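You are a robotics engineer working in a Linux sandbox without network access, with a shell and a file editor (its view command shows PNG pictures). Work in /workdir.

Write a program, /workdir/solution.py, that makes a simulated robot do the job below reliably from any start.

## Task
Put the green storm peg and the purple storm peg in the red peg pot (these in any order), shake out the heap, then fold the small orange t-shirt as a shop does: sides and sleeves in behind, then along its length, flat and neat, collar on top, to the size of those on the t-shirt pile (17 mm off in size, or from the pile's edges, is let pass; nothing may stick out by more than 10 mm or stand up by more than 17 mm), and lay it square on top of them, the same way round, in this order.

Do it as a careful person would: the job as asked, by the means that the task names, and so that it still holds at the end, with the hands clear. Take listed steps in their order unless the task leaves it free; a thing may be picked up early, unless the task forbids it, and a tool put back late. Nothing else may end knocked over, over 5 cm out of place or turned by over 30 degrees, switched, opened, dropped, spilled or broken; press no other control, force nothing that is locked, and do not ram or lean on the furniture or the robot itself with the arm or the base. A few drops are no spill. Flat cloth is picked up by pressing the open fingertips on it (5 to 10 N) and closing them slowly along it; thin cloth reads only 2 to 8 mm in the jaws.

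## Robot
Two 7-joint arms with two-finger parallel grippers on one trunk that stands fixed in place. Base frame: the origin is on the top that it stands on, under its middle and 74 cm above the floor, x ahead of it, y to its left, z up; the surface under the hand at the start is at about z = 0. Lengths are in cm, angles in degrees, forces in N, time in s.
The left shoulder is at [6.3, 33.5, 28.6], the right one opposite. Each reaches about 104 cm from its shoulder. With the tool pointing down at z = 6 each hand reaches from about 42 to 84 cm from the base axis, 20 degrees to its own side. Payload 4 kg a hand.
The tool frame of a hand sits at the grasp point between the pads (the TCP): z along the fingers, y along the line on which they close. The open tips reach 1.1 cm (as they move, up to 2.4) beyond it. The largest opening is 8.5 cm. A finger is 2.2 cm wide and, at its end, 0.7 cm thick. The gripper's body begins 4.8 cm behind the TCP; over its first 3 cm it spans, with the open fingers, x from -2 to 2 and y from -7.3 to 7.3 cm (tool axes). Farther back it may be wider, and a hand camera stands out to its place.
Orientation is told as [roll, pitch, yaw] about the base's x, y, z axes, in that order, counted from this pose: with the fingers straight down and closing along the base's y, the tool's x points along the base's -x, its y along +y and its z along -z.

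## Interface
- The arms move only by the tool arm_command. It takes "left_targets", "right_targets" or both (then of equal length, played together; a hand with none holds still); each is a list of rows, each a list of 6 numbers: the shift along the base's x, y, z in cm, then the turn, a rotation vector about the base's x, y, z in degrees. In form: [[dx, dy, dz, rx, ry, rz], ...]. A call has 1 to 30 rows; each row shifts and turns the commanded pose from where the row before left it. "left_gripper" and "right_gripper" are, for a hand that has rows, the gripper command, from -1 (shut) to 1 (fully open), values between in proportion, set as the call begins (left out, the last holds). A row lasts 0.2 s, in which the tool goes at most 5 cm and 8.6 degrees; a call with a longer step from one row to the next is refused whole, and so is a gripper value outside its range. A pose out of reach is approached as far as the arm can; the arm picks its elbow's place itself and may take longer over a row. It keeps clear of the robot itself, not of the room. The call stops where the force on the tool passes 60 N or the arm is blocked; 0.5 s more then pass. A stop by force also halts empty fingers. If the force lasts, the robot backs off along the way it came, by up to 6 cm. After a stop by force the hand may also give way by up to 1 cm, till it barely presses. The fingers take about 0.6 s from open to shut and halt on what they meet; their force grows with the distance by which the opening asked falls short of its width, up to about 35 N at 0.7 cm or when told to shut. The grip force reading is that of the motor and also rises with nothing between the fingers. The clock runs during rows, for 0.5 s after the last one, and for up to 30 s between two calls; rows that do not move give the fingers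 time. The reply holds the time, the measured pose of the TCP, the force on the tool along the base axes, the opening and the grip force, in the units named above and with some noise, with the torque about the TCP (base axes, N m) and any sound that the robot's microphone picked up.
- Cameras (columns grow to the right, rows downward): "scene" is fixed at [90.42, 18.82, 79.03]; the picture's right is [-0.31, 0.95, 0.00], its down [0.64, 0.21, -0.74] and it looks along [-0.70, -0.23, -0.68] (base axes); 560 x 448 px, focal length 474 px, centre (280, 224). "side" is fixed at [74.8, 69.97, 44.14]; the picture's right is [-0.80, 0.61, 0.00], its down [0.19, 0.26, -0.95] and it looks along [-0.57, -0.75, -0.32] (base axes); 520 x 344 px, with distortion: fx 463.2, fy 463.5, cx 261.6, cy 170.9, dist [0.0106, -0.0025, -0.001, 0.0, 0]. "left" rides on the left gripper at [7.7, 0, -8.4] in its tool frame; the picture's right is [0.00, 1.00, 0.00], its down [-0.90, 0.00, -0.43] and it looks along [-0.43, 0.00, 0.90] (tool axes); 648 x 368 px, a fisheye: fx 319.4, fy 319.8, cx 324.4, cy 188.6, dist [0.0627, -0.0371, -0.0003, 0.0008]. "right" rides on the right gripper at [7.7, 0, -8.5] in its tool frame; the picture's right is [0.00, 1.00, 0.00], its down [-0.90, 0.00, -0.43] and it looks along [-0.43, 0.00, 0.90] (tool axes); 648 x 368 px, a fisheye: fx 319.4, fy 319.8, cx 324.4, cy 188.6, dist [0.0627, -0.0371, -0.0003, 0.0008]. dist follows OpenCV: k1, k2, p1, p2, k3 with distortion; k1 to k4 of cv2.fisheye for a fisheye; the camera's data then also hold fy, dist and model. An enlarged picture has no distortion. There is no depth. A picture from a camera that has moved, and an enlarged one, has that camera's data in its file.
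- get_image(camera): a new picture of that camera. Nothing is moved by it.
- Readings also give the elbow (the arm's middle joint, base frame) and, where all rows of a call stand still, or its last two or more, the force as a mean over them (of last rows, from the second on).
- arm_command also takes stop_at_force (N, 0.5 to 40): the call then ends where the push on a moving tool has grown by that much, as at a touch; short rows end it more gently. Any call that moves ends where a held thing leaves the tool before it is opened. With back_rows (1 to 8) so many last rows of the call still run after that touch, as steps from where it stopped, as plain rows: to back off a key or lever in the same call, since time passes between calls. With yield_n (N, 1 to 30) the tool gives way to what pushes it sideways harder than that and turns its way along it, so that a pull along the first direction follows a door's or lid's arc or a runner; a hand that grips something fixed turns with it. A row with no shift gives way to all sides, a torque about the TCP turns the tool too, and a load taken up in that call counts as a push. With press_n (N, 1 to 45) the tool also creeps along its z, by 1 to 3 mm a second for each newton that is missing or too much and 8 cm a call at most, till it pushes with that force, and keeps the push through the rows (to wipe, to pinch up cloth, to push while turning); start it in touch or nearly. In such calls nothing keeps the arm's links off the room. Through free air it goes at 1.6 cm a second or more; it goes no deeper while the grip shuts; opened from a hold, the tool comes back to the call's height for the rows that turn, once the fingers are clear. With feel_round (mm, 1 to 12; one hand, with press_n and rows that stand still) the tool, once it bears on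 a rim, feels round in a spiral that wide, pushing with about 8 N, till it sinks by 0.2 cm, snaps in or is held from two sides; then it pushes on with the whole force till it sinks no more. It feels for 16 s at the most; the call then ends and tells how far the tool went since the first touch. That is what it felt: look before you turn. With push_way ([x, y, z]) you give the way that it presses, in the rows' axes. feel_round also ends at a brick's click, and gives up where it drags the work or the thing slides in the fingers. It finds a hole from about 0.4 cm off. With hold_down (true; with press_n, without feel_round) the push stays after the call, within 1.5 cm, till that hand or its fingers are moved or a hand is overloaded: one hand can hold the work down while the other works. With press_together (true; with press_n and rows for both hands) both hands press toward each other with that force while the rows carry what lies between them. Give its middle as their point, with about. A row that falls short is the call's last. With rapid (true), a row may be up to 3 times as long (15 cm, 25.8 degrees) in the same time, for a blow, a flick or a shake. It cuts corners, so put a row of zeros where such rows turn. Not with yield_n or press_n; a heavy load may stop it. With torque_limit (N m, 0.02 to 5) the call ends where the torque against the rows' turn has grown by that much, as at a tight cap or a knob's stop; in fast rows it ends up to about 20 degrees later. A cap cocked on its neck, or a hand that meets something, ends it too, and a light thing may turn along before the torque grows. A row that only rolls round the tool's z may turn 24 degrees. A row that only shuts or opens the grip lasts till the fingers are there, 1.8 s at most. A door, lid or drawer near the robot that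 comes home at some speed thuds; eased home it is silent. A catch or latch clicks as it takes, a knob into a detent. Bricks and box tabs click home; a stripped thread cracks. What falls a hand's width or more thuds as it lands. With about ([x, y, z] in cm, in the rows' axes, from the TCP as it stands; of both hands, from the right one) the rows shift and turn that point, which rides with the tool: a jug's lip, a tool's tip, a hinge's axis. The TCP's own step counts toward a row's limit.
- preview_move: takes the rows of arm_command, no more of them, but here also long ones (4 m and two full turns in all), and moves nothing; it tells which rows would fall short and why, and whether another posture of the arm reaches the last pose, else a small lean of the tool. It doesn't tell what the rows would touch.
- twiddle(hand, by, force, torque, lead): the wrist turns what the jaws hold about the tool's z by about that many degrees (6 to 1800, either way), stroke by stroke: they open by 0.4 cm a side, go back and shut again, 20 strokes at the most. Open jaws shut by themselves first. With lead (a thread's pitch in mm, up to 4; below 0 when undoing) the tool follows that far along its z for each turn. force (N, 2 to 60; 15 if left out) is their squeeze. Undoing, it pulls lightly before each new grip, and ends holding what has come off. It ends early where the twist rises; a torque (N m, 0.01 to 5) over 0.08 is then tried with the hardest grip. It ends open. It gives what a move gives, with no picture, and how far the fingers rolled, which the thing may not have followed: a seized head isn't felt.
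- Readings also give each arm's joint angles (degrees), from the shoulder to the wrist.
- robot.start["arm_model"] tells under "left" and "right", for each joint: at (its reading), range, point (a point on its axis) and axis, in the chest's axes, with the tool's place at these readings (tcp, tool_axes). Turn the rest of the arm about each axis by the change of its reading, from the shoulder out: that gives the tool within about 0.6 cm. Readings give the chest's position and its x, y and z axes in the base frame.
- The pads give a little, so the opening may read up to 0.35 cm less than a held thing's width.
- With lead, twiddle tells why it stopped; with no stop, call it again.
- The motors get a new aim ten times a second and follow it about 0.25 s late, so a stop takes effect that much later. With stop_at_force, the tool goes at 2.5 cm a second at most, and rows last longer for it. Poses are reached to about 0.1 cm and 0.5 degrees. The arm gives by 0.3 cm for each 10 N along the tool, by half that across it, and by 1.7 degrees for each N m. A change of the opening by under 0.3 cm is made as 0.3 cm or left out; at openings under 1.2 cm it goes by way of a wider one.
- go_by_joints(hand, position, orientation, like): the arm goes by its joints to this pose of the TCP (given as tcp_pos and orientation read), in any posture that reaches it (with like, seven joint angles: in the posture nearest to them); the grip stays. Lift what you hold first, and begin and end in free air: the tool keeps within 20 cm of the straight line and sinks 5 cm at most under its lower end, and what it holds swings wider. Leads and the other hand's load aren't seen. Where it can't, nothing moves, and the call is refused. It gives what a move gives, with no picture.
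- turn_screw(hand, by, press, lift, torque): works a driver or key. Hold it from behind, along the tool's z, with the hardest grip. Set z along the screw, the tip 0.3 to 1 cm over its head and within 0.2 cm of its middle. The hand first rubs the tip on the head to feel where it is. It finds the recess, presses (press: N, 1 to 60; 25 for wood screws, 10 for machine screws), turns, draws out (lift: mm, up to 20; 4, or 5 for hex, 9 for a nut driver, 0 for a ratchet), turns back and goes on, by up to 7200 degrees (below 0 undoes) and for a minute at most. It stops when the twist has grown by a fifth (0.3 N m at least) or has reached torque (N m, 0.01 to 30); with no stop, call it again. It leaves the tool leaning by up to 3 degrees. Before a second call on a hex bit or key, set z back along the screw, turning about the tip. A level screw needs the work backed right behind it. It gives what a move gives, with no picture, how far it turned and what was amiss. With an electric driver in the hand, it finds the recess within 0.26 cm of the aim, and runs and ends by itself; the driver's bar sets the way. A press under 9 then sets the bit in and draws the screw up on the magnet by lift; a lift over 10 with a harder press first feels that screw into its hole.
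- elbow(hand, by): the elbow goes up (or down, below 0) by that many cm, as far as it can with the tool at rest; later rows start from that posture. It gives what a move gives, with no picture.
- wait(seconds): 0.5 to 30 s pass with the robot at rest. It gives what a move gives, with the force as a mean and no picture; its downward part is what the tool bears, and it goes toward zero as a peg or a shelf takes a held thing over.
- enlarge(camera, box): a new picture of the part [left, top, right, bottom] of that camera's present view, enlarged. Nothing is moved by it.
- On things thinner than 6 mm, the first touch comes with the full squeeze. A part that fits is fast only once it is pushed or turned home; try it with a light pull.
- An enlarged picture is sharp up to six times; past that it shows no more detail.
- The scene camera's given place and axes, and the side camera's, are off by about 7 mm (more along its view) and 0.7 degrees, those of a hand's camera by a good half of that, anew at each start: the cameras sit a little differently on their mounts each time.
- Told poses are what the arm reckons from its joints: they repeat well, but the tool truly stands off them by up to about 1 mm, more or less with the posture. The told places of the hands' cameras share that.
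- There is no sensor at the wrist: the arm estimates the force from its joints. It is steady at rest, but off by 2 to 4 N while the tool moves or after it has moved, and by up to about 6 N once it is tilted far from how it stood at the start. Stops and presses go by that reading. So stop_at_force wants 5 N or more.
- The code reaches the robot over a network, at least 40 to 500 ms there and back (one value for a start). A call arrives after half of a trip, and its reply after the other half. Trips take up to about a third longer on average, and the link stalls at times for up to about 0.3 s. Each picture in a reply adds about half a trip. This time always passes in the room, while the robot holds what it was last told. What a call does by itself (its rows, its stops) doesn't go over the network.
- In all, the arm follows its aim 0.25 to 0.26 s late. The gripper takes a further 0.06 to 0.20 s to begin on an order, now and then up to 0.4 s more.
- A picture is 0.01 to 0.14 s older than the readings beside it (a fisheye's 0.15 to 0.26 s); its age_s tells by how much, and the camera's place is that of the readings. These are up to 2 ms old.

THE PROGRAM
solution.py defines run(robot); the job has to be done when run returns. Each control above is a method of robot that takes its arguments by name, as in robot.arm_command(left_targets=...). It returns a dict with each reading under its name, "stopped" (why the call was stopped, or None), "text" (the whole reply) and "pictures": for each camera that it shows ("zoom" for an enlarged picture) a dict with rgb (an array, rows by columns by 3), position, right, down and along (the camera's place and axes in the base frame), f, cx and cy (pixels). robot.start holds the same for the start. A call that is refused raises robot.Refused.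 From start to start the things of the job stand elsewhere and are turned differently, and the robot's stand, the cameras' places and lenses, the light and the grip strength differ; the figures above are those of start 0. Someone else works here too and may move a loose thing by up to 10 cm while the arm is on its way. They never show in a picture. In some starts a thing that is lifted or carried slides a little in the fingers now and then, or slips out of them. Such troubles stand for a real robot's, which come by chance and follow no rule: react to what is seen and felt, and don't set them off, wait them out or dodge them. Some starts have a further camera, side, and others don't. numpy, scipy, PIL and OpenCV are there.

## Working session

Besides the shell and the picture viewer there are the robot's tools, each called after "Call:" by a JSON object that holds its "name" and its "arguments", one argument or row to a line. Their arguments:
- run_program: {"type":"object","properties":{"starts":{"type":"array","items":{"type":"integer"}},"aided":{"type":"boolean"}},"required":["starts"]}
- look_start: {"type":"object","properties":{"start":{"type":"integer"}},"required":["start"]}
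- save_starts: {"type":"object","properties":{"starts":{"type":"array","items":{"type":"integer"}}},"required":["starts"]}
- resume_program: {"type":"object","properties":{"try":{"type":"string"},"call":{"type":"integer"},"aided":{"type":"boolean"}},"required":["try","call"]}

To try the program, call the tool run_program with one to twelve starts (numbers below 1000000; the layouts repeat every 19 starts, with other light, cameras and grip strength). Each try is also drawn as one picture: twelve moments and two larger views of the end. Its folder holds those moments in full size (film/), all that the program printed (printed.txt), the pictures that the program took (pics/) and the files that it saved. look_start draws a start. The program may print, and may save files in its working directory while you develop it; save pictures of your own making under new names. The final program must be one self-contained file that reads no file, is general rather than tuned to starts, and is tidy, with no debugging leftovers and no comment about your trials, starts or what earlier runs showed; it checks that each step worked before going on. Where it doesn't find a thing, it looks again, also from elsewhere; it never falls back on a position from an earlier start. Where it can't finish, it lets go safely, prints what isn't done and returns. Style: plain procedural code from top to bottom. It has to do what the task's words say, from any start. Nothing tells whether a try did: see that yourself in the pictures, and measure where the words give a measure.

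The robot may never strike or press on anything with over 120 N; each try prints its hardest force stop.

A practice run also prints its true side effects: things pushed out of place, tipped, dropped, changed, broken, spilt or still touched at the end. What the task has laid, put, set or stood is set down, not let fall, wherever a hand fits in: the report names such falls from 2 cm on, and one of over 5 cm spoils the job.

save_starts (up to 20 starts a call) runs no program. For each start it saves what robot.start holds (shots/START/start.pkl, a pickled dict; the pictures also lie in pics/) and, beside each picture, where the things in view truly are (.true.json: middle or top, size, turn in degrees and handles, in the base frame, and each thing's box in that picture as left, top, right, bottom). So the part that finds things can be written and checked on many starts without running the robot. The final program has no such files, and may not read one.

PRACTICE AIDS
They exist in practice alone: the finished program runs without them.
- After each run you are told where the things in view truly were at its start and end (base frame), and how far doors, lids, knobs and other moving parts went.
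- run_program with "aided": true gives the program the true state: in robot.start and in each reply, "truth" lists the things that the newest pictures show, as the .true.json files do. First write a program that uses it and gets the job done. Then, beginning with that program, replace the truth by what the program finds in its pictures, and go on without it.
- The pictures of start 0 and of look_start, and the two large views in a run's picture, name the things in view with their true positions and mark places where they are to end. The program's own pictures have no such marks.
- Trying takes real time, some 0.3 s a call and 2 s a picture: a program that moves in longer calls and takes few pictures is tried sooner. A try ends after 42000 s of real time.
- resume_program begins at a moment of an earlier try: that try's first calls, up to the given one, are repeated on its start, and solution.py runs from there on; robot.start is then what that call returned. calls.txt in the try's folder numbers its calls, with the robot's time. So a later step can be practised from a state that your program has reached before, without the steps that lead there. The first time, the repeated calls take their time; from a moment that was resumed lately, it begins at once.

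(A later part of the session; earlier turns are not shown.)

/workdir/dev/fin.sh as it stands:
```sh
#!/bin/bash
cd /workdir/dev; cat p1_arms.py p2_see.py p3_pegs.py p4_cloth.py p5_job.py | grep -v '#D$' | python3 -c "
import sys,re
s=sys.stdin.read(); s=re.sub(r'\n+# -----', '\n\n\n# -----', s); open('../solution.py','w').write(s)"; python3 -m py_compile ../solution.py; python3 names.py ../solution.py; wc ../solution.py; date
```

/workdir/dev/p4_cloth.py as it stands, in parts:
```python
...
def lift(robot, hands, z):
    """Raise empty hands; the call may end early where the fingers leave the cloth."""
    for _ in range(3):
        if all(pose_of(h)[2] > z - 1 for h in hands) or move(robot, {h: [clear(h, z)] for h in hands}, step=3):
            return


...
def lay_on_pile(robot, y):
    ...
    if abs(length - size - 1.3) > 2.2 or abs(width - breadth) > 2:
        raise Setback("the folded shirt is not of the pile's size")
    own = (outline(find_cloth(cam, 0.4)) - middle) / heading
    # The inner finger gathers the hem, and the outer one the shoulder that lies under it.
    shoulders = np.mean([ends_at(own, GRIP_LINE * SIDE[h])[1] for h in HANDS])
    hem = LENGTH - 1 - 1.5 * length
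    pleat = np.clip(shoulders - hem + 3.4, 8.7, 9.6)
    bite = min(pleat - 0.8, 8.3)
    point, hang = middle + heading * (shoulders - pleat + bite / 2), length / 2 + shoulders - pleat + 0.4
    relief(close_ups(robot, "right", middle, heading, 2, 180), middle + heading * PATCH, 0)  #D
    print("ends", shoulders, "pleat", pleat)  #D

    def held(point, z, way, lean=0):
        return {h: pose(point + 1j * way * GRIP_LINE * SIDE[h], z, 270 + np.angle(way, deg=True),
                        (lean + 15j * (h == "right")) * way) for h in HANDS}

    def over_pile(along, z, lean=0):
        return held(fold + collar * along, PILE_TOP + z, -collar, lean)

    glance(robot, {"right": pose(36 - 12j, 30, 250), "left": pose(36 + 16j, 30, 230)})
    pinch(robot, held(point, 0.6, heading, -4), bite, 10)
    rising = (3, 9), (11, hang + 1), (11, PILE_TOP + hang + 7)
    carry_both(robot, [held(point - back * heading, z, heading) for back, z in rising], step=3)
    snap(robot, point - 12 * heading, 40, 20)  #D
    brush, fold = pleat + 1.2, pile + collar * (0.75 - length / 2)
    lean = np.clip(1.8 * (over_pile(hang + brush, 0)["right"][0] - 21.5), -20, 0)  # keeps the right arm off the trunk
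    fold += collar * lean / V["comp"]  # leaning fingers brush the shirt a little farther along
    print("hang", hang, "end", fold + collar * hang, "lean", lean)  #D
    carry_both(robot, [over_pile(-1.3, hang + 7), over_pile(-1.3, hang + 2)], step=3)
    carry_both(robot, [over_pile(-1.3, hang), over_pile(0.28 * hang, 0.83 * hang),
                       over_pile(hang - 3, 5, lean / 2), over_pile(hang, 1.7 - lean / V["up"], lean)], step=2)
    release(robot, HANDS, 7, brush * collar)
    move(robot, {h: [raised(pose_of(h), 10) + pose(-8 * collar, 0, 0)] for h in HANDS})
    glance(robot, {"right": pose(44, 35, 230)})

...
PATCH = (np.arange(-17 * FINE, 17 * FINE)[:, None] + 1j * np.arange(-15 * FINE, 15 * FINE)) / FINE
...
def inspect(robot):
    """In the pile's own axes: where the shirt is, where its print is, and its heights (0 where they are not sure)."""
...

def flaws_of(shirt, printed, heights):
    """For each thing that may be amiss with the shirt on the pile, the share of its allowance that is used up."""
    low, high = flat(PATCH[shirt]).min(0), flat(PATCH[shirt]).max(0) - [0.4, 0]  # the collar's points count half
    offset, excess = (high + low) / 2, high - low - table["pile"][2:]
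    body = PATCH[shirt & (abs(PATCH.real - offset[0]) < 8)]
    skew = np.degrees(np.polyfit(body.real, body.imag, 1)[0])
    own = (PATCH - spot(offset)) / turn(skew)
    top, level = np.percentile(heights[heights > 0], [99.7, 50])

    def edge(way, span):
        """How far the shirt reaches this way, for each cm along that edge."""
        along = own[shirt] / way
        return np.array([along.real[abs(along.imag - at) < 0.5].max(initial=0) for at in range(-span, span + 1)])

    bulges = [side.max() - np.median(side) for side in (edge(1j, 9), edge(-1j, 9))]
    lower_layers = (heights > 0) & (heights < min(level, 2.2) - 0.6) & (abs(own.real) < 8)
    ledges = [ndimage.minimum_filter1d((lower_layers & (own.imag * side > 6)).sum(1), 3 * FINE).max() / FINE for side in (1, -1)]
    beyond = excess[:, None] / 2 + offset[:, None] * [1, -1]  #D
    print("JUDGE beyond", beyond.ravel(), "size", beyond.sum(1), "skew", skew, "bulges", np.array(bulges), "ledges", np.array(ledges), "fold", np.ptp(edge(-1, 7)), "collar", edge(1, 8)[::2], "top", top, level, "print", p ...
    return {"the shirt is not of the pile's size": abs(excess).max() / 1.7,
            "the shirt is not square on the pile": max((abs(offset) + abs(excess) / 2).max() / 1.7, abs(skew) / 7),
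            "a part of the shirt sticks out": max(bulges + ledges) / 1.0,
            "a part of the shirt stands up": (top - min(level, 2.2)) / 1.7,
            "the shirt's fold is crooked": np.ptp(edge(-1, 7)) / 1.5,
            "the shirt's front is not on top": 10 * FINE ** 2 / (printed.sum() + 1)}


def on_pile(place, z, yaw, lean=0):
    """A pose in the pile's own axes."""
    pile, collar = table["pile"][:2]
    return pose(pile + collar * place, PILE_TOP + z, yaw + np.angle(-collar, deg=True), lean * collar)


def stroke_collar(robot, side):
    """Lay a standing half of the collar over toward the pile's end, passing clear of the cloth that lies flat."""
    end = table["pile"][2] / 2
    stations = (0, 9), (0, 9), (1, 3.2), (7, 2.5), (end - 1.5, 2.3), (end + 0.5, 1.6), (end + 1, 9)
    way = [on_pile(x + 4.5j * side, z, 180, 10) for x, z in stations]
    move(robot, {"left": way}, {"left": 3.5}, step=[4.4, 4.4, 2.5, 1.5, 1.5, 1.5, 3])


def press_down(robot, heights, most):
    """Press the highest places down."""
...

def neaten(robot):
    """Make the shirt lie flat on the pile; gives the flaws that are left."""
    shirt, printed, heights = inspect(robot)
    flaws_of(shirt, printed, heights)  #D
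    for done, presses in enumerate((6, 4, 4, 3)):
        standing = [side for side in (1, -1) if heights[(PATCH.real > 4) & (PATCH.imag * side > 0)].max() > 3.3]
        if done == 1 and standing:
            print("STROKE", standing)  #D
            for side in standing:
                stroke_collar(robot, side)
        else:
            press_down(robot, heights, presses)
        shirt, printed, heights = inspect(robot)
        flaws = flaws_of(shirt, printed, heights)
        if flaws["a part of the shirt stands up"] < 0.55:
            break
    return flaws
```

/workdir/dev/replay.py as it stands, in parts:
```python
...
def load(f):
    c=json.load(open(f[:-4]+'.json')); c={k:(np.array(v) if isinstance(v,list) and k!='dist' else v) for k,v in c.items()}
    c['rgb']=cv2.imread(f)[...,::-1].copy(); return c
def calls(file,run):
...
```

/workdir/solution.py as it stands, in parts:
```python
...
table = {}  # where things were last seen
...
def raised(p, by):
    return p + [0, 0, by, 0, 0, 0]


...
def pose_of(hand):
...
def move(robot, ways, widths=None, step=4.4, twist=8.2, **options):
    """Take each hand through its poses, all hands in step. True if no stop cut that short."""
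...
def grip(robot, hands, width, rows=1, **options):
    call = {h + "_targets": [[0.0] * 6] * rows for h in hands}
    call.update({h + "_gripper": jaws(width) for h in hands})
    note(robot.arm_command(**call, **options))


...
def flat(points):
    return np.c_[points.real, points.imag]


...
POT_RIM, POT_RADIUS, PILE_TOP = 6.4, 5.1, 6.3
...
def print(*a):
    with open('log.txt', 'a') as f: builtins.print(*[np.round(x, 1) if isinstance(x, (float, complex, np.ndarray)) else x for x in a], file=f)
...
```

```bash
cd /workdir/dev; mkdir -p old/r026; cp p?_*.py var.py old/r026/
python3 - <<'E'
s=open('p4_cloth.py').read()
def rep(a,b):
    global s
    assert s.count(a)==1,a
    s=s.replace(a,b)
rep('V["comp"]','20'); rep('V["up"]','20')
rep('''def flaws_of(shirt, printed, heights):
    """For each thing that may be amiss with the shirt on the pile, the share of its allowance that is used up."""
    low, high = flat(PATCH[shirt]).min(0), flat(PATCH[shirt]).max(0) - [0.4, 0]  # the collar's points count half
    offset, excess = (high + low) / 2, high - low - table["pile"][2:]
''','''def extent(points):
    """The lowest and the highest x and y of the shirt on the pile; the collar's points count half."""
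    return np.array([flat(points).min(0), flat(points).max(0) - [0.4, 0]])


def flaws_of(shirt, printed, heights):
    """For each thing that may be amiss with the shirt on the pile, the share of its allowance that is used up."""
    size, edges = np.array(table["pile"][2:]), extent(PATCH[shirt])
    offset = edges.mean(0)
''')
rep('''    beyond = excess[:, None] / 2 + offset[:, None] * [1, -1]  #D
''','''    beyond = (abs(edges) - size / 2)[::-1].T  #D
''')
rep('abs(excess).max() / 1.7','abs(np.ptp(extent(own[shirt]), axis=0) - size).max() / 1.7')
rep('(abs(offset) + abs(excess) / 2).max() / 1.7','abs(abs(edges) - size / 2).max() / 1.7')
i=s.index('def neaten')
s=s[:i]+'''def slide_along(robot, by):
    """Draw the shirt along the pile under lightly pressing fingertips; the cloth springs back a little."""
    start, end = [on_pile(np.sign(by) * x, 0.7, 180) for x in (5, min(5.8 + 1.3 * abs(by), 7.3))]
    move(robot, {"left": [raised(start, 7), raised(start, 7), start]}, {"left": 7}, step=[4.4, 4.4, 2])
    grip(robot, ["left"], 7, 4, press_n=5)
    move(robot, {"left": [pose_of("left") + end - start]}, step=0.5, press_n=5)
    lift(robot, ["left"], PILE_TOP + 8)


def neaten(robot):
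    """Make the shirt lie flat and even with the pile's ends; gives the flaws that are left."""
    shirt, printed, heights = inspect(robot)
    flaws_of(shirt, printed, heights)  #D
    offset = 0
    for done, presses in enumerate((6, 4, 4, 3, 3)):
        standing = [side for side in (1, -1) if heights[(PATCH.real > 4) & (PATCH.imag * side > 0)].max() > 3.3]
        if done == 1 and standing:
            print("STROKE", standing)  #D
            for side in standing:
                stroke_collar(robot, side)
        elif abs(offset) > 0.6 and not standing:
            print("SLIDE", -offset)  #D
            slide_along(robot, -offset)
        else:
            press_down(robot, heights, presses)
        shirt, printed, heights = inspect(robot)
        flaws, offset = flaws_of(shirt, printed, heights), extent(PATCH[shirt])[:, 0].mean()
        if flaws["a part of the shirt stands up"] < 0.55 and abs(offset) <= 0.6:
            break
    return flaws
'''
open('p4_cloth.py','w').write(s)
E
./fin.sh; diff old/solution_025.py ../solution.py
python3 - <<'E'
import sys; sys.path.insert(0,'/workdir/dev')
import replay, pickle, importlib.util, numpy as np
for r in ('024_start948','024_start916'):
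    c=replay.calls('/workdir/solution.py',r); print(r,len(c),[k.get('press_n') for k in c[-14:]])
sp=importlib.util.spec_from_file_location('s','/workdir/solution.py'); S=importlib.util.module_from_spec(sp); sp.loader.exec_module(S)
for d,out in pickle.load(open('m_025.pkl','rb')).items():
    for a in out:
        r=a['res'][-1]; S.table['pile']=a['pile']
        print(d[23:],[round(float(v),2) for v in r['fl'].values()][:5],[round(float(v),2) for v in S.flaws_of(r['shirt'],r['shirt'],r['heights']).values()][:5])
E
```

```text
unused {'run'}
 1180  7368 54749 ../solution.py
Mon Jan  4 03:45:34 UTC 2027
995c995
<         return held(pile + collar * (along - size / 2 + 0.25), PILE_TOP + z, -collar, lean)
---
>         return held(fold + collar * along, PILE_TOP + z, -collar, lean)
1001,1002c1001,1003
<     brush = pleat + 1.2
<     lean = np.clip(1.8 * (over_pile(hang + brush, 0)["right"][0] - 22), -20, 0)  # keeps the right arm off the trunk
---
>     brush, fold = pleat + 1.2, pile + collar * (0.75 - length / 2)
>     lean = np.clip(1.8 * (over_pile(hang + brush, 0)["right"][0] - 21.5), -20, 0)  # keeps the right arm off the trunk
>     fold += collar * lean / 20  # leaning fingers brush the shirt a little farther along
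1058a1060,1064
> def extent(points):
>     """The lowest and the highest x and y of the shirt on the pile; the collar's points count half."""
>     return np.array([flat(points).min(0), flat(points).max(0) - [0.4, 0]])
> 
> 
1061,1062c1067,1068
<     low, high = flat(PATCH[shirt]).min(0), flat(PATCH[shirt]).max(0) - [0.4, 0]  # the collar's points count half
<     offset, excess = (high + low) / 2, high - low - table["pile"][2:]
---
>     size, edges = np.array(table["pile"][2:]), extent(PATCH[shirt])
>     offset = edges.mean(0)
1076,1077c1082,1083
<     return {"the shirt is not of the pile's size": abs(excess).max() / 1.7,
<             "the shirt is not square on the pile": max((abs(offset) + abs(excess) / 2).max() / 1.7, abs(skew) / 7),
---
>     return {"the shirt is not of the pile's size": abs(np.ptp(extent(own[shirt]), axis=0) - size).max() / 1.7,
>             "the shirt is not square on the pile": max(abs(abs(edges) - size / 2).max() / 1.7, abs(skew) / 7),
1112a1119,1127
> def slide_along(robot, by):
>     """Draw the shirt along the pile under lightly pressing fingertips; the cloth springs back a little."""
>     start, end = [on_pile(np.sign(by) * x, 0.7, 180) for x in (5, min(5.8 + 1.3 * abs(by), 7.3))]
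>     move(robot, {"left": [raised(start, 7), raised(start, 7), start]}, {"left": 7}, step=[4.4, 4.4, 2])
>     grip(robot, ["left"], 7, 4, press_n=5)
>     move(robot, {"left": [pose_of("left") + end - start]}, step=0.5, press_n=5)
>     lift(robot, ["left"], PILE_TOP + 8)
> 
> 
1114c1129
<     """Make the shirt lie flat on the pile; gives the flaws that are left."""
---
>     """Make the shirt lie flat and even with the pile's ends; gives the flaws that are left."""
1116c1131,1132
<     for done, presses in enumerate((6, 4, 4, 3)):
---
>     offset = 0
>     for done, presses in enumerate((6, 4, 4, 3, 3)):
1120a1137,1138
>         elif abs(offset) > 0.6 and not standing:
>             slide_along(robot, -offset)
1124,1125c1142,1143
<         flaws = flaws_of(shirt, printed, heights)
<         if flaws["a part of the shirt stands up"] < 0.55:
---
>         flaws, offset = flaws_of(shirt, printed, heights), extent(PATCH[shirt])[:, 0].mean()
>         if flaws["a part of the shirt stands up"] < 0.55 and abs(offset) <= 0.6:
out of pictures
024_start948 176 [None, None, 15, None, None, 15, None, None, None, None, 5, 5, None, None]
Done.
024_start916 188 [None, 15, None, None, 15, None, None, 15, None, None, 15, None, None, None]
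1900 [0.12, 0.39, 0.28, 0.47, 0.28] [0.1, 0.39, 0.28, 0.47, 0.28]
2852 [0.36, 0.8, 0.35, 0.41, 0.43] [0.34, 0.8, 0.35, 0.41, 0.43]
3806 [0.01, 0.16, 0.11, 0.29, 0.33] [0.08, 0.16, 0.11, 0.29, 0.33]
4758 [0.24, 0.38, 0.38, 0.41, 0.22] [0.25, 0.38, 0.38, 0.41, 0.22]
5713 [0.88, 0.73, 0.28, 0.41, 0.38] [0.54, 0.73, 0.28, 0.41, 0.38]
5713 [0.76, 0.99, 0.4, 0.47, 0.45] [0.54, 0.99, 0.4, 0.47, 0.45]
5713 [1.17, 1.72, 0.49, 0.65, 0.42] [1.19, 1.72, 0.49, 0.65, 0.42]
5713 [0.9, 1.27, 0.52, 0.41, 0.29] [0.93, 1.27, 0.52, 0.41, 0.29]
5713 [0.87, 1.61, 0.45, 0.47, 0.4] [1.0, 1.61, 0.45, 0.47, 0.4]
6665 [0.96, 0.86, 0.4, 0.41, 0.15] [0.95, 0.86, 0.4, 0.41, 0.15]
6665 [0.19, 0.39, 0.21, 0.29, 0.49] [0.22, 0.39, 0.21, 0.29, 0.49]
7618 [0.46, 0.52, 0.19, 0.35, 0.26] [0.61, 0.52, 0.19, 0.35, 0.26]
8553 [0.68, 0.84, 0.28, 0.35, 0.27] [0.68, 0.84, 0.28, 0.35, 0.27]
8553 [0.92, 0.64, 0.39, 0.41, 0.41] [0.65, 0.64, 0.39, 0.41, 0.41]
9507 [0.38, 0.47, 0.66, 0.35, 0.28] [0.36, 0.47, 0.66, 0.35, 0.28]
10462 [0.67, 0.43, 0.38, 0.41, 0.14] [0.74, 0.43, 0.38, 0.41, 0.14]
11416 [0.28, 0.2, 0.15, 0.35, 0.28] [0.27, 0.2, 0.15, 0.35, 0.28]
12367 [0.57, 1.02, 0.2, 0.41, 0.34] [0.55, 1.02, 0.2, 0.41, 0.34]
12367 [0.42, 0.95, 0.2, 0.24, 0.4] [0.42, 0.95, 0.2, 0.24, 0.4]
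12367 [0.67, 0.95, 0.36, 0.41, 0.24] [0.59, 0.95, 0.36, 0.41, 0.24]
```

```bash
cd /workdir/dev; python3 - <<'E'
s=open('p4_cloth.py').read()
def rep(a,b):
    global s
    assert s.count(a)==1,a
    s=s.replace(a,b)
rep('    brush, fold = pleat + 1.2, pile + collar * (0.75 - length / 2)\n','    brush = pleat + 1.2\n')
rep('length / 2 + shoulders - pleat + 0.4\n','length / 2 + shoulders - pleat + 0.4\n    fold = pile + collar * (0.75 - length / 2)  # where the folded end is to lie\n')
open('p4_cloth.py','w').write(s)
E
./fin.sh; python3 -c "
import replay
print(len(replay.calls('/workdir/solution.py','024_start916')))
print([19*(1000+137*i)+l for i,l in enumerate((1,4,13,5,17,9,3,10,2,11,15,14))])"; awk '/^def lay_on_pile/,/^FINE/' ../solution.py
```

```text
unused {'run'}
 1181  7377 54787 ../solution.py
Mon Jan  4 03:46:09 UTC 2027
Done.
188
[19001, 21607, 24219, 26814, 29429, 32024, 34621, 37231, 39826, 42438, 45045, 47647]
def lay_on_pile(robot, y):
    """Take the bundle up by its shoulders and hem together, and lay it over on to its other face."""
    take_stock(robot, ("pile",))
    pile, collar, size, breadth = table["pile"]
    cam = look(robot, y)
    middle, heading, length, width = find_bundle(cam, 1.0)
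    if abs(length - size - 1.3) > 2.2 or abs(width - breadth) > 2:
        raise Setback("the folded shirt is not of the pile's size")
    own = (outline(find_cloth(cam, 0.4)) - middle) / heading
    # The inner finger gathers the hem, and the outer one the shoulder that lies under it.
    shoulders = np.mean([ends_at(own, GRIP_LINE * SIDE[h])[1] for h in HANDS])
    hem = LENGTH - 1 - 1.5 * length
    pleat = np.clip(shoulders - hem + 3.4, 8.7, 9.6)
    bite = min(pleat - 0.8, 8.3)
    point, hang = middle + heading * (shoulders - pleat + bite / 2), length / 2 + shoulders - pleat + 0.4
    fold = pile + collar * (0.75 - length / 2)  # where the folded end is to lie

    def held(point, z, way, lean=0):
        return {h: pose(point + 1j * way * GRIP_LINE * SIDE[h], z, 270 + np.angle(way, deg=True),
                        (lean + 15j * (h == "right")) * way) for h in HANDS}

    def over_pile(along, z, lean=0):
        return held(fold + collar * along, PILE_TOP + z, -collar, lean)

    glance(robot, {"right": pose(36 - 12j, 30, 250), "left": pose(36 + 16j, 30, 230)})
    pinch(robot, held(point, 0.6, heading, -4), bite, 10)
    rising = (3, 9), (11, hang + 1), (11, PILE_TOP + hang + 7)
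    carry_both(robot, [held(point - back * heading, z, heading) for back, z in rising], step=3)
    brush = pleat + 1.2
    lean = np.clip(1.8 * (over_pile(hang + brush, 0)["right"][0] - 21.5), -20, 0)  # keeps the right arm off the trunk
    fold += collar * lean / 20  # leaning fingers brush the shirt a little farther along
    carry_both(robot, [over_pile(-1.3, hang + 7), over_pile(-1.3, hang + 2)], step=3)
    carry_both(robot, [over_pile(-1.3, hang), over_pile(0.28 * hang, 0.83 * hang),
                       over_pile(hang - 3, 5, lean / 2), over_pile(hang, 1.7 - lean / 20, lean)], step=2)
    release(robot, HANDS, 7, brush * collar)
    move(robot, {h: [raised(pose_of(h), 10) + pose(-8 * collar, 0, 0)] for h in HANDS})
    glance(robot, {"right": pose(44, 35, 230)})


# ---------------------------------------------------------------- checking and neatening

FINE = 10  # pixels per cm in close views
```

Call:
{"name": "run_program", "arguments": {
  "starts": [19001,21607,24219,26814,29429,32024,34621,37231,39826,42438,45045,47647]
}}

```text
start 19001: the program ran to its end; ended at 442 s after 216 calls; force stops 0; side effects: none; picture: runs/027_start19001/film.png
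truly, at the start (base frame, cm): green storm peg middle [43.6, -23.9, 1.2], turned -79.0 degrees; red peg pot middle [27.4, -25.3, 3.4], turned -175.0 degrees; purple storm peg middle [37.6, -24.4, 1.2], turned -93.0 degrees; small orange t-shirt middle [36.8, -3.6, 3.0], its own corners (two of the hem, then the upper outer ends) [[36.0, 3.5, 0.2], [36.6, -2.0, 0.1], [26.6, -7.2, 0.1], [44.3, 2.4, 0.1]], the middle of its top edge [34.1, -12.2, 0.4], 20% lying open; peg tray middle [34.2, -24.7, 0.6], turned 95.0 degrees; folded yellow t-shirt middle [33.6, 48.8, 5.2], turned 119.0 degrees; folded green t-shirt middle [34.2, 49.0, 3.1], turned 120.0 degrees
truly, at the end (base frame, cm): green storm peg middle [27.3, -24.2, 1.6], turned 23.0 degrees; red peg pot middle [27.3, -25.0, 3.4], turned -174.0 degrees; purple storm peg middle [27.8, -26.5, 1.6], turned -160.0 degrees; small orange t-shirt middle [34.2, 49.1, 7.3], its own corners (two of the hem, then the upper outer ends) [[29.4, 41.6, 7.1], [26.3, 46.3, 7.1], [33.1, 46.8, 7.0], [33.2, 47.3, 8.0]], the middle of its top edge [24.6, 43.9, 8.1], 28% lying open; folded yellow t-shirt middle [33.6, 48.8, 5.2], turned 119.0 degrees; folded green t-shirt middle [34.2, 49.0, 3.1], turned 120.0 degrees; folded blue t-shirt middle [33.0, 49.5, 1.0], turned 118.0 degrees
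Done.

start 21607: the program ran to its end; ended at 489 s after 229 calls; force stops 0; side effects: none; picture: runs/027_start21607/film.png
truly, at the start (base frame, cm): green storm peg middle [37.7, -28.4, 1.2], turned -75.0 degrees; red peg pot middle [21.6, -30.9, 3.4], turned -171.0 degrees; purple storm peg middle [31.8, -29.3, 1.2], turned -89.0 degrees; small orange t-shirt middle [29.2, -6.8, 3.0], its own corners (two of the hem, then the upper outer ends) [[30.0, -13.9, 0.2], [29.4, -8.4, 0.1], [39.4, -3.2, 0.1], [21.7, -12.8, 0.1]], the middle of its top edge [31.9, 1.8, 0.4], 20% lying open; peg tray middle [28.3, -29.9, 0.6], turned 99.0 degrees
truly, at the end (base frame, cm): green storm peg middle [22.0, -30.7, 1.6], turned 9.0 degrees; red peg pot middle [22.0, -30.7, 3.4], turned -172.0 degrees; purple storm peg middle [21.9, -30.7, 3.2], turned -171.0 degrees; small orange t-shirt middle [35.4, 37.7, 7.4], its own corners (two of the hem, then the upper outer ends) [[28.9, 31.9, 7.1], [26.9, 37.2, 7.3], [33.1, 36.9, 6.9], [32.6, 39.4, 8.0]], the middle of its top edge [25.1, 34.0, 7.1], 28% lying open; folded yellow t-shirt middle [34.8, 37.4, 5.2], turned 111.0 degrees; folded green t-shirt middle [35.2, 37.5, 3.1], turned 112.0 degrees; folded blue t-shirt middle [33.9, 37.7, 1.0], turned 110.0 degrees
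Done.

start 24219: the program ran to its end; ended at 427 s after 198 calls; force stops 0; side effects: none; picture: runs/027_start24219/film.png
truly, at the start (base frame, cm): green storm peg middle [39.4, -27.9, 1.2], turned -99.0 degrees; red peg pot middle [23.6, -23.6, 3.4], turned 165.0 degrees; purple storm peg middle [33.6, -26.3, 1.2], turned -113.0 degrees; small orange t-shirt middle [31.8, 1.4, 3.0], its own corners (two of the hem, then the upper outer ends) [[31.0, 8.5, 0.2], [31.6, 3.0, 0.1], [21.6, -2.2, 0.1], [39.3, 7.4, 0.1]], the middle of its top edge [29.1, -7.2, 0.4], 20% lying open; peg tray middle [30.2, -25.4, 0.6], turned 75.0 degrees
truly, at the end (base frame, cm): green storm peg middle [23.7, -23.8, 1.6], turned -153.0 degrees; red peg pot middle [23.8, -23.6, 3.4], turned 164.0 degrees; purple storm peg middle [23.9, -23.7, 3.2], turned -150.0 degrees; small orange t-shirt middle [28.9, 49.8, 7.3], its own corners (two of the hem, then the upper outer ends) [[21.2, 51.2, 7.1], [24.3, 54.9, 7.4], [26.4, 47.9, 7.1], [28.5, 53.6, 7.6]], the middle of its top edge [18.5, 54.5, 7.6], 29% lying open; folded yellow t-shirt middle [28.3, 50.5, 5.2], turned 71.0 degrees; folded green t-shirt middle [28.8, 50.2, 3.1], turned 72.0 degrees; folded blue t-shirt middle [28.2, 51.1, 1.0], turned 69.0 degrees
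Done.

start 26814: the program ran to its end; ended at 398 s after 206 calls; force stops 0; side effects: none; picture: runs/027_start26814/film.png
truly, at the start (base frame, cm): green storm peg middle [44.0, -26.4, 1.2], turned -91.0 degrees; red peg pot middle [27.8, -24.3, 3.4], turned 173.0 degrees; purple storm peg middle [38.0, -25.6, 1.2], turned -105.0 degrees; small orange t-shirt middle [34.2, -1.9, 3.0], its own corners (two of the hem, then the upper outer ends) [[35.0, -8.9, 0.2], [34.4, -3.4, 0.1], [44.4, 1.8, 0.1], [26.7, -7.8, 0.1]], the middle of its top edge [36.9, 6.8, 0.4], 20% lying open; peg tray middle [34.5, -25.2, 0.6], turned 83.0 degrees; folded yellow t-shirt middle [39.8, 42.4, 5.2], turned 94.0 degrees; folded green t-shirt middle [40.4, 42.4, 3.1], turned 95.0 degrees; folded blue t-shirt middle [39.1, 42.8, 1.0], turned 93.0 degrees
truly, at the end (base frame, cm): green storm peg middle [27.7, -24.4, 1.6], turned -159.0 degrees; red peg pot middle [27.7, -24.3, 3.4], turned 173.0 degrees; purple storm peg middle [28.0, -24.2, 3.2], turned -161.0 degrees; small orange t-shirt middle [41.1, 42.3, 7.4], its own corners (two of the hem, then the upper outer ends) [[32.5, 40.2, 6.7], [33.6, 45.1, 6.9], [39.6, 37.3, 7.1], [40.4, 43.9, 7.4]], the middle of its top edge [30.4, 42.3, 7.4], 27% lying open; folded yellow t-shirt middle [39.8, 42.4, 5.2], turned 94.0 degrees; folded green t-shirt middle [40.4, 42.4, 3.1], turned 95.0 degrees; folded blue t-shirt middle [39.1, 42.8, 1.0], turned 93.0 degrees
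Done.

start 29429: the program ran to its end; ended at 400 s after 202 calls; force stops 0; side effects: none; picture: runs/027_start29429/film.png
truly, at the start (base frame, cm): green storm peg middle [40.3, -25.3, 1.2], turned -76.0 degrees; red peg pot middle [24.2, -27.6, 3.4], turned -172.0 degrees; purple storm peg middle [34.4, -26.1, 1.2], turned -90.0 degrees; small orange t-shirt middle [31.8, 1.4, 3.0], its own corners (two of the hem, then the upper outer ends) [[31.0, 8.5, 0.2], [31.6, 3.0, 0.1], [21.6, -2.2, 0.1], [39.3, 7.4, 0.1]], the middle of its top edge [29.1, -7.2, 0.4], 20% lying open; peg tray middle [30.9, -26.6, 0.6], turned 98.0 degrees
truly, at the end (base frame, cm): green storm peg middle [24.9, -27.2, 1.6], turned 19.0 degrees; red peg pot middle [24.3, -27.4, 3.4], turned -169.0 degrees; purple storm peg middle [24.4, -27.3, 3.2], turned -163.0 degrees; small orange t-shirt middle [29.8, 47.3, 7.4], its own corners (two of the hem, then the upper outer ends) [[21.8, 45.5, 7.2], [21.8, 50.1, 7.2], [25.8, 43.9, 7.3], [27.7, 52.0, 7.6]], the middle of its top edge [19.0, 47.9, 6.6], 27% lying open; folded yellow t-shirt middle [28.6, 47.4, 5.2], turned 83.0 degrees; folded green t-shirt middle [29.2, 47.2, 3.1], turned 85.0 degrees; folded blue t-shirt middle [28.2, 48.6, 1.0], turned 82.0 degrees
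Done.

start 32024: the program ran to its end; ended at 981 s after 435 calls; force stops 0; side effects: none; picture: runs/027_start32024/film.png
truly, at the start (base frame, cm): green storm peg middle [41.4, -28.4, 1.2], turned -91.0 degrees; red peg pot middle [25.2, -26.3, 3.4], turned 173.0 degrees; purple storm peg middle [35.4, -27.6, 1.2], turned -105.0 degrees; small orange t-shirt middle [29.2, 3.1, 3.0], its own corners (two of the hem, then the upper outer ends) [[30.0, -3.9, 0.2], [29.4, 1.6, 0.1], [39.4, 6.8, 0.1], [21.7, -2.8, 0.1]], the middle of its top edge [31.9, 11.8, 0.4], 20% lying open; peg tray middle [31.9, -27.2, 0.6], turned 83.0 degrees
truly, at the end (base frame, cm): green storm peg middle [25.2, -26.2, 1.6], turned -160.0 degrees; red peg pot middle [25.2, -26.2, 3.4], turned 173.0 degrees; purple storm peg middle [25.0, -26.2, 3.2], turned -161.0 degrees; small orange t-shirt middle [33.0, 51.9, 7.3], its own corners (two of the hem, then the upper outer ends) [[27.4, 45.6, 7.0], [23.8, 49.2, 7.2], [32.7, 48.1, 7.1], [28.5, 55.1, 7.6]], the middle of its top edge [23.5, 47.7, 6.5], 28% lying open; folded yellow t-shirt middle [32.4, 51.3, 5.2], turned 119.0 degrees; folded green t-shirt middle [32.9, 51.4, 3.1], turned 121.0 degrees; folded blue t-shirt middle [31.7, 51.8, 1.0], turned 118.0 degrees
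Trying again: the shirt is not square on the pile
Trying again: the shirt's neck does not show
Done.

start 34621: the program ran to its end; ended at 373 s after 192 calls; force stops 0; side effects: none; picture: runs/027_start34621/film.png
truly, at the start (base frame, cm): green storm peg middle [41.9, -29.6, 1.2], turned -98.0 degrees; red peg pot middle [26.1, -25.6, 3.4], turned 166.0 degrees; purple storm peg middle [36.1, -28.1, 1.2], turned -112.0 degrees; small orange t-shirt middle [29.2, 3.1, 3.0], its own corners (two of the hem, then the upper outer ends) [[30.0, -3.9, 0.2], [29.4, 1.6, 0.1], [39.4, 6.8, 0.1], [21.7, -2.8, 0.1]], the middle of its top edge [31.9, 11.8, 0.4], 20% lying open; peg tray middle [32.7, -27.3, 0.6], turned 76.0 degrees
truly, at the end (base frame, cm): green storm peg middle [26.2, -25.8, 1.6], turned -160.0 degrees; red peg pot middle [26.2, -25.7, 3.4], turned 165.0 degrees; purple storm peg middle [26.5, -25.8, 3.2], turned -159.0 degrees; small orange t-shirt middle [29.0, 48.4, 7.4], its own corners (two of the hem, then the upper outer ends) [[21.2, 45.1, 7.1], [20.6, 49.2, 7.3], [25.9, 43.1, 7.2], [27.4, 49.1, 7.3]], the middle of its top edge [18.0, 48.0, 6.4], 27% lying open; folded yellow t-shirt middle [27.9, 48.5, 5.2], turned 92.0 degrees; folded green t-shirt middle [28.4, 48.0, 3.1], turned 94.0 degrees; folded blue t-shirt middle [27.0, 48.4, 1.0], turned 92.0 degrees
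Done.

start 37231: the program ran to its end; ended at 393 s after 194 calls; force stops 0; side effects: none; picture: runs/027_start37231/film.png
truly, at the start (base frame, cm): green storm peg middle [38.3, -36.5, 1.2], turned -95.0 degrees; red peg pot middle [22.3, -33.4, 3.4], turned 169.0 degrees; purple storm peg middle [32.4, -35.4, 1.2], turned -109.0 degrees; small orange t-shirt middle [31.8, -8.6, 3.0], its own corners (two of the hem, then the upper outer ends) [[31.0, -1.5, 0.2], [31.6, -7.0, 0.1], [21.6, -12.2, 0.1], [39.3, -2.6, 0.1]], the middle of its top edge [29.1, -17.2, 0.4], 20% lying open; peg tray middle [29.0, -34.7, 0.6], turned 79.0 degrees
truly, at the end (base frame, cm): green storm peg middle [22.0, -33.5, 1.6], turned -179.0 degrees; red peg pot middle [22.6, -33.4, 3.4], turned 170.0 degrees; purple storm peg middle [22.6, -33.3, 3.2], turned -179.0 degrees; small orange t-shirt middle [29.1, 45.3, 7.3], its own corners (two of the hem, then the upper outer ends) [[22.3, 42.3, 7.2], [19.9, 46.0, 7.6], [26.5, 44.0, 6.7], [28.0, 45.2, 7.5]], the middle of its top edge [18.4, 42.5, 6.4], 30% lying open; folded yellow t-shirt middle [28.3, 45.5, 5.2], turned 105.0 degrees; folded green t-shirt middle [28.9, 45.6, 3.1], turned 106.0 degrees; folded blue t-shirt middle [27.6, 45.5, 1.0], turned 104.0 degrees
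Done.

start 39826: the program ran to its end; ended at 404 s after 202 calls; force stops 0; side effects: none; picture: runs/027_start39826/film.png
truly, at the start (base frame, cm): green storm peg middle [39.1, -28.3, 1.2], turned -96.0 degrees; red peg pot middle [23.2, -25.0, 3.4], turned 168.0 degrees; purple storm peg middle [33.3, -27.1, 1.2], turned -110.0 degrees; small orange t-shirt middle [29.2, 3.2, 3.0], its own corners (two of the hem, then the upper outer ends) [[30.0, -3.9, 0.2], [29.4, 1.6, 0.1], [39.4, 6.8, 0.1], [21.7, -2.8, 0.1]], the middle of its top edge [31.9, 11.8, 0.4], 20% lying open; peg tray middle [29.8, -26.4, 0.6], turned 78.0 degrees
truly, at the end (base frame, cm): green storm peg middle [23.9, -24.8, 1.6], turned -155.0 degrees; red peg pot middle [23.2, -25.0, 3.4], turned 169.0 degrees; purple storm peg middle [23.5, -24.8, 3.2], turned -155.0 degrees; small orange t-shirt middle [36.0, 48.6, 7.4], its own corners (two of the hem, then the upper outer ends) [[28.5, 49.5, 7.0], [29.8, 53.6, 7.7], [35.0, 50.6, 6.7], [33.0, 50.3, 7.6]], the middle of its top edge [25.1, 51.9, 6.4], 29% lying open; folded yellow t-shirt middle [35.3, 49.3, 5.2], turned 69.0 degrees; folded green t-shirt middle [35.8, 49.0, 3.1], turned 70.0 degrees; folded blue t-shirt middle [35.1, 49.8, 1.0], turned 68.0 degrees
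Done.

start 42438: the program ran to its end; ended at 717 s after 349 calls; force stops 0; side effects: none; picture: runs/027_start42438/film.png
truly, at the start (base frame, cm): green storm peg middle [43.0, -24.3, 1.2], turned -82.0 degrees; red peg pot middle [26.8, -24.9, 3.4], turned -178.0 degrees; purple storm peg middle [37.0, -24.5, 1.2], turned -96.0 degrees; small orange t-shirt middle [34.2, -1.8, 3.0], its own corners (two of the hem, then the upper outer ends) [[35.0, -8.9, 0.2], [34.4, -3.4, 0.1], [44.4, 1.8, 0.1], [26.7, -7.8, 0.1]], the middle of its top edge [36.9, 6.8, 0.4], 20% lying open; peg tray middle [33.5, -24.6, 0.6], turned 92.0 degrees; folded yellow t-shirt middle [35.8, 43.1, 5.2], turned 85.0 degrees; folded green t-shirt middle [36.4, 42.9, 3.1], turned 86.0 degrees; folded blue t-shirt middle [35.5, 44.2, 1.0], turned 83.0 degrees
truly, at the end (base frame, cm): green storm peg middle [27.0, -24.5, 1.6], turned -160.0 degrees; red peg pot middle [26.8, -24.8, 3.4], turned -178.0 degrees; purple storm peg middle [27.2, -24.3, 3.2], turned -160.0 degrees; small orange t-shirt middle [36.9, 42.9, 7.4], its own corners (two of the hem, then the upper outer ends) [[28.1, 41.8, 8.0], [29.4, 46.0, 7.1], [36.7, 43.8, 7.0], [36.6, 44.2, 8.0]], the middle of its top edge [27.5, 43.9, 7.1], 26% lying open; folded yellow t-shirt middle [36.0, 43.3, 5.2], turned 84.0 degrees; folded green t-shirt middle [36.4, 43.0, 3.1], turned 86.0 degrees; folded blue t-shirt middle [35.5, 44.2, 1.0], turned 83.0 degrees
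Trying again: the shirt is not of the pile's size
Done.

start 45045: the program ran to its end; ended at 481 s after 217 calls; force stops 0; side effects: none; picture: runs/027_start45045/film.png
truly, at the start (base frame, cm): green storm peg middle [43.2, -25.4, 1.2], turned -104.0 degrees; red peg pot middle [27.9, -19.8, 3.4], turned 160.0 degrees; purple storm peg middle [37.5, -23.4, 1.2], turned -118.0 degrees; small orange t-shirt middle [36.8, 1.4, 3.0], its own corners (two of the hem, then the upper outer ends) [[36.0, 8.5, 0.2], [36.6, 3.0, 0.1], [26.6, -2.2, 0.1], [44.3, 7.4, 0.1]], the middle of its top edge [34.1, -7.2, 0.4], 20% lying open; peg tray middle [34.2, -22.2, 0.6], turned 70.0 degrees
truly, at the end (base frame, cm): green storm peg middle [27.9, -19.9, 1.6], turned -152.0 degrees; red peg pot middle [27.7, -19.7, 3.4], turned 160.0 degrees; purple storm peg middle [27.7, -19.8, 3.2], turned -149.0 degrees; small orange t-shirt middle [34.8, 49.3, 7.4], its own corners (two of the hem, then the upper outer ends) [[26.6, 46.3, 8.2], [27.0, 50.4, 7.3], [32.4, 44.7, 7.1], [33.9, 49.6, 7.1]], the middle of its top edge [24.8, 47.9, 7.2], 27% lying open; folded yellow t-shirt middle [34.5, 49.5, 5.2], turned 98.0 degrees; folded green t-shirt middle [35.1, 49.5, 3.1], turned 99.0 degrees; folded blue t-shirt middle [33.7, 49.5, 1.0], turned 96.0 degrees; peg tray middle [34.2, -22.2, 0.6], turned 70.0 degrees
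Done.

start 47647: the program ran to its end; ended at 401 s after 201 calls; force stops 0; side effects: none; picture: runs/027_start47647/film.png
truly, at the start (base frame, cm): green storm peg middle [42.5, -38.6, 1.2], turned -100.0 degrees; red peg pot middle [26.8, -34.0, 3.4], turned 164.0 degrees; purple storm peg middle [36.7, -36.9, 1.2], turned -114.0 degrees; small orange t-shirt middle [29.2, -6.8, 3.0], its own corners (two of the hem, then the upper outer ends) [[30.0, -13.9, 0.2], [29.4, -8.4, 0.1], [39.4, -3.2, 0.1], [21.7, -12.8, 0.1]], the middle of its top edge [31.9, 1.8, 0.4], 20% lying open; peg tray middle [33.4, -35.9, 0.6], turned 74.0 degrees
truly, at the end (base frame, cm): green storm peg middle [26.3, -33.4, 1.6], turned 179.0 degrees; red peg pot middle [27.0, -33.6, 3.4], turned 165.0 degrees; purple storm peg middle [27.0, -33.2, 3.2], turned 177.0 degrees; small orange t-shirt middle [32.2, 40.7, 7.3], its own corners (two of the hem, then the upper outer ends) [[23.7, 41.5, 7.3], [24.7, 45.2, 7.2], [31.2, 42.8, 6.7], [30.9, 43.2, 7.8]], the middle of its top edge [21.5, 42.2, 6.4], 29% lying open; folded yellow t-shirt middle [31.1, 41.7, 5.2], turned 79.0 degrees; folded green t-shirt middle [31.7, 41.6, 3.1], turned 80.0 degrees; folded blue t-shirt middle [30.9, 43.0, 1.0], turned 78.0 degrees
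Done.
```

```bash
cd /workdir/dev; cp ../solution.py old/solution_027.py; python3 m1.py 027
```

```text
19001  0 pile 33.5,48.4 @119 22.7x19.0 len 24.7 w 19.7 first [-2.1  0.3 -0.2  0.4] last [-0.1  0.4  0.   0.3] star -5.5 top [3.  2.1] 2 [0.03, 0.26, 0.51, 0.53, 0.37, 0.3]
21607  0 pile 34.5,37.2 @111 22.6x18.6 len 24.6 w 18.6 first [-0.6 -0.9  0.1  0.2] last [-0.3 -0.1  0.1  0.1] star -5.4 top [2.9 2.2] 4 [0.36, 0.28, 0.24, 0.41, 0.26, 0.31]
24219  0 pile 28.5,50.3 @70 23.0x18.9 len 25.1 w 19.4 first [-1.4 -0.4  1.2 -0.4] last [ 0.5 -0.1  1.  -0.3] star -4.5 top [2.6 2.1] 2 [0.36, 0.61, 0.44, 0.29, 0.56, 0.31]
26814  0 pile 39.6,42.3 @94 22.8x19.0 len 24.5 w 19.4 first [-1.9  0.1  0.4 -0.1] last [-0.1 -0.   0.1 -0.1] star -5.3 top [3.  2.1] 3 [0.09, 0.17, 0.49, 0.53, 0.2, 0.29]
29429  0 pile 28.7,47.2 @83 22.9x18.7 len 24.7 w 18.6 first [-2.  -0.3 -0.2 -0.1] last [-0.5  0.1 -0.2 -0.1] star -5.4 top [2.5 2. ] 2 [0.26, 0.31, 0.26, 0.29, 0.37, 0.3]
32024  0 pile 32.2,51.1 @120 22.7x18.9 len 24.4 w 19.2 first [ 0.4 -1.5 -0.2  1.8] last [-0.1 -0.8  0.5  1.8] star -4.2 top [3.1 2.4] 3 [0.21, 1.46, 0.25, 0.53, 0.7, 0.31]
32024  1 pile 32.3,51.2 @119 22.7x18.9 len 24.2 w 19.4 first [-1.1 -0.5 -0.   0.4] last [-0.4  0.  -0.2  0.5] star -5.5 top [2.6 2.1] 1 [0.23, 0.27, 0.19, 0.29, 0.47, 0.3]
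34621  0 pile 28.0,47.9 @91 22.8x19.1 len 24.5 w 18.6 first [-0.6 -0.2 -0.6  0.3] last [-0.7  0.1 -0.6  0.4] star -5.5 top [2.8 2.1] 1 [0.4, 0.41, 0.2, 0.41, 0.47, 0.3]
37231  0 pile 28.4,45.3 @105 22.6x18.8 len 24.1 w 19.7 first [-0.8  0.2  0.8 -0. ] last [-0.4 -0.   0.8  0.3] star -4.7 top [2.6 1.9] 2 [0.6, 0.46, 0.23, 0.41, 0.24, 0.29]
39826  0 pile 35.3,48.9 @69 22.9x18.9 len 24.9 w 19.2 first [ 1.4 -1.9  0.2  0.3] last [ 0.  -0.4 -0.1  0.6] star -5.3 top [2.8 2.1] 2 [0.26, 0.4, 0.28, 0.41, 0.66, 0.32]
42438  0 pile 36.0,42.9 @85 22.6x18.7 len 23.0 w 19.5 first [-0.  -1.6  0.2 -0. ] last [-0.3 -1.4  0.2  0.1] star -5.9 top [2.6 2.1] 1 [0.98, 0.83, 0.24, 0.29, 0.39, 0.31]
42438  1 pile 36.0,43.2 @85 22.6x18.7 len 24.0 w 19.6 first [-0.3 -1.9  0.7 -0.3] last [-0.5 -0.6  0.5 -0.2] star -5.9 top [2.9 2.3] 2 [0.69, 0.37, 0.37, 0.41, 0.38, 0.33]
45045  0 pile 34.4,49.3 @97 22.5x18.8 len 24.2 w 18.6 first [-0.8 -0.9  0.2 -0.2] last [ 0.4 -0.7  0.2  0. ] star -5.0 top [2.9 2.4] 1 [0.2, 0.43, 0.28, 0.41, 0.31, 0.29]
47647  0 pile 31.4,41.6 @78 22.8x18.9 len 24.5 w 20.0 first [-0.4 -0.2  1.  -0.4] last [-0.3  0.1  1.  -0.3] star -5.3 top [2.8 2. ] 1 [0.48, 0.62, 0.25, 0.47, 0.47, 0.31]
```

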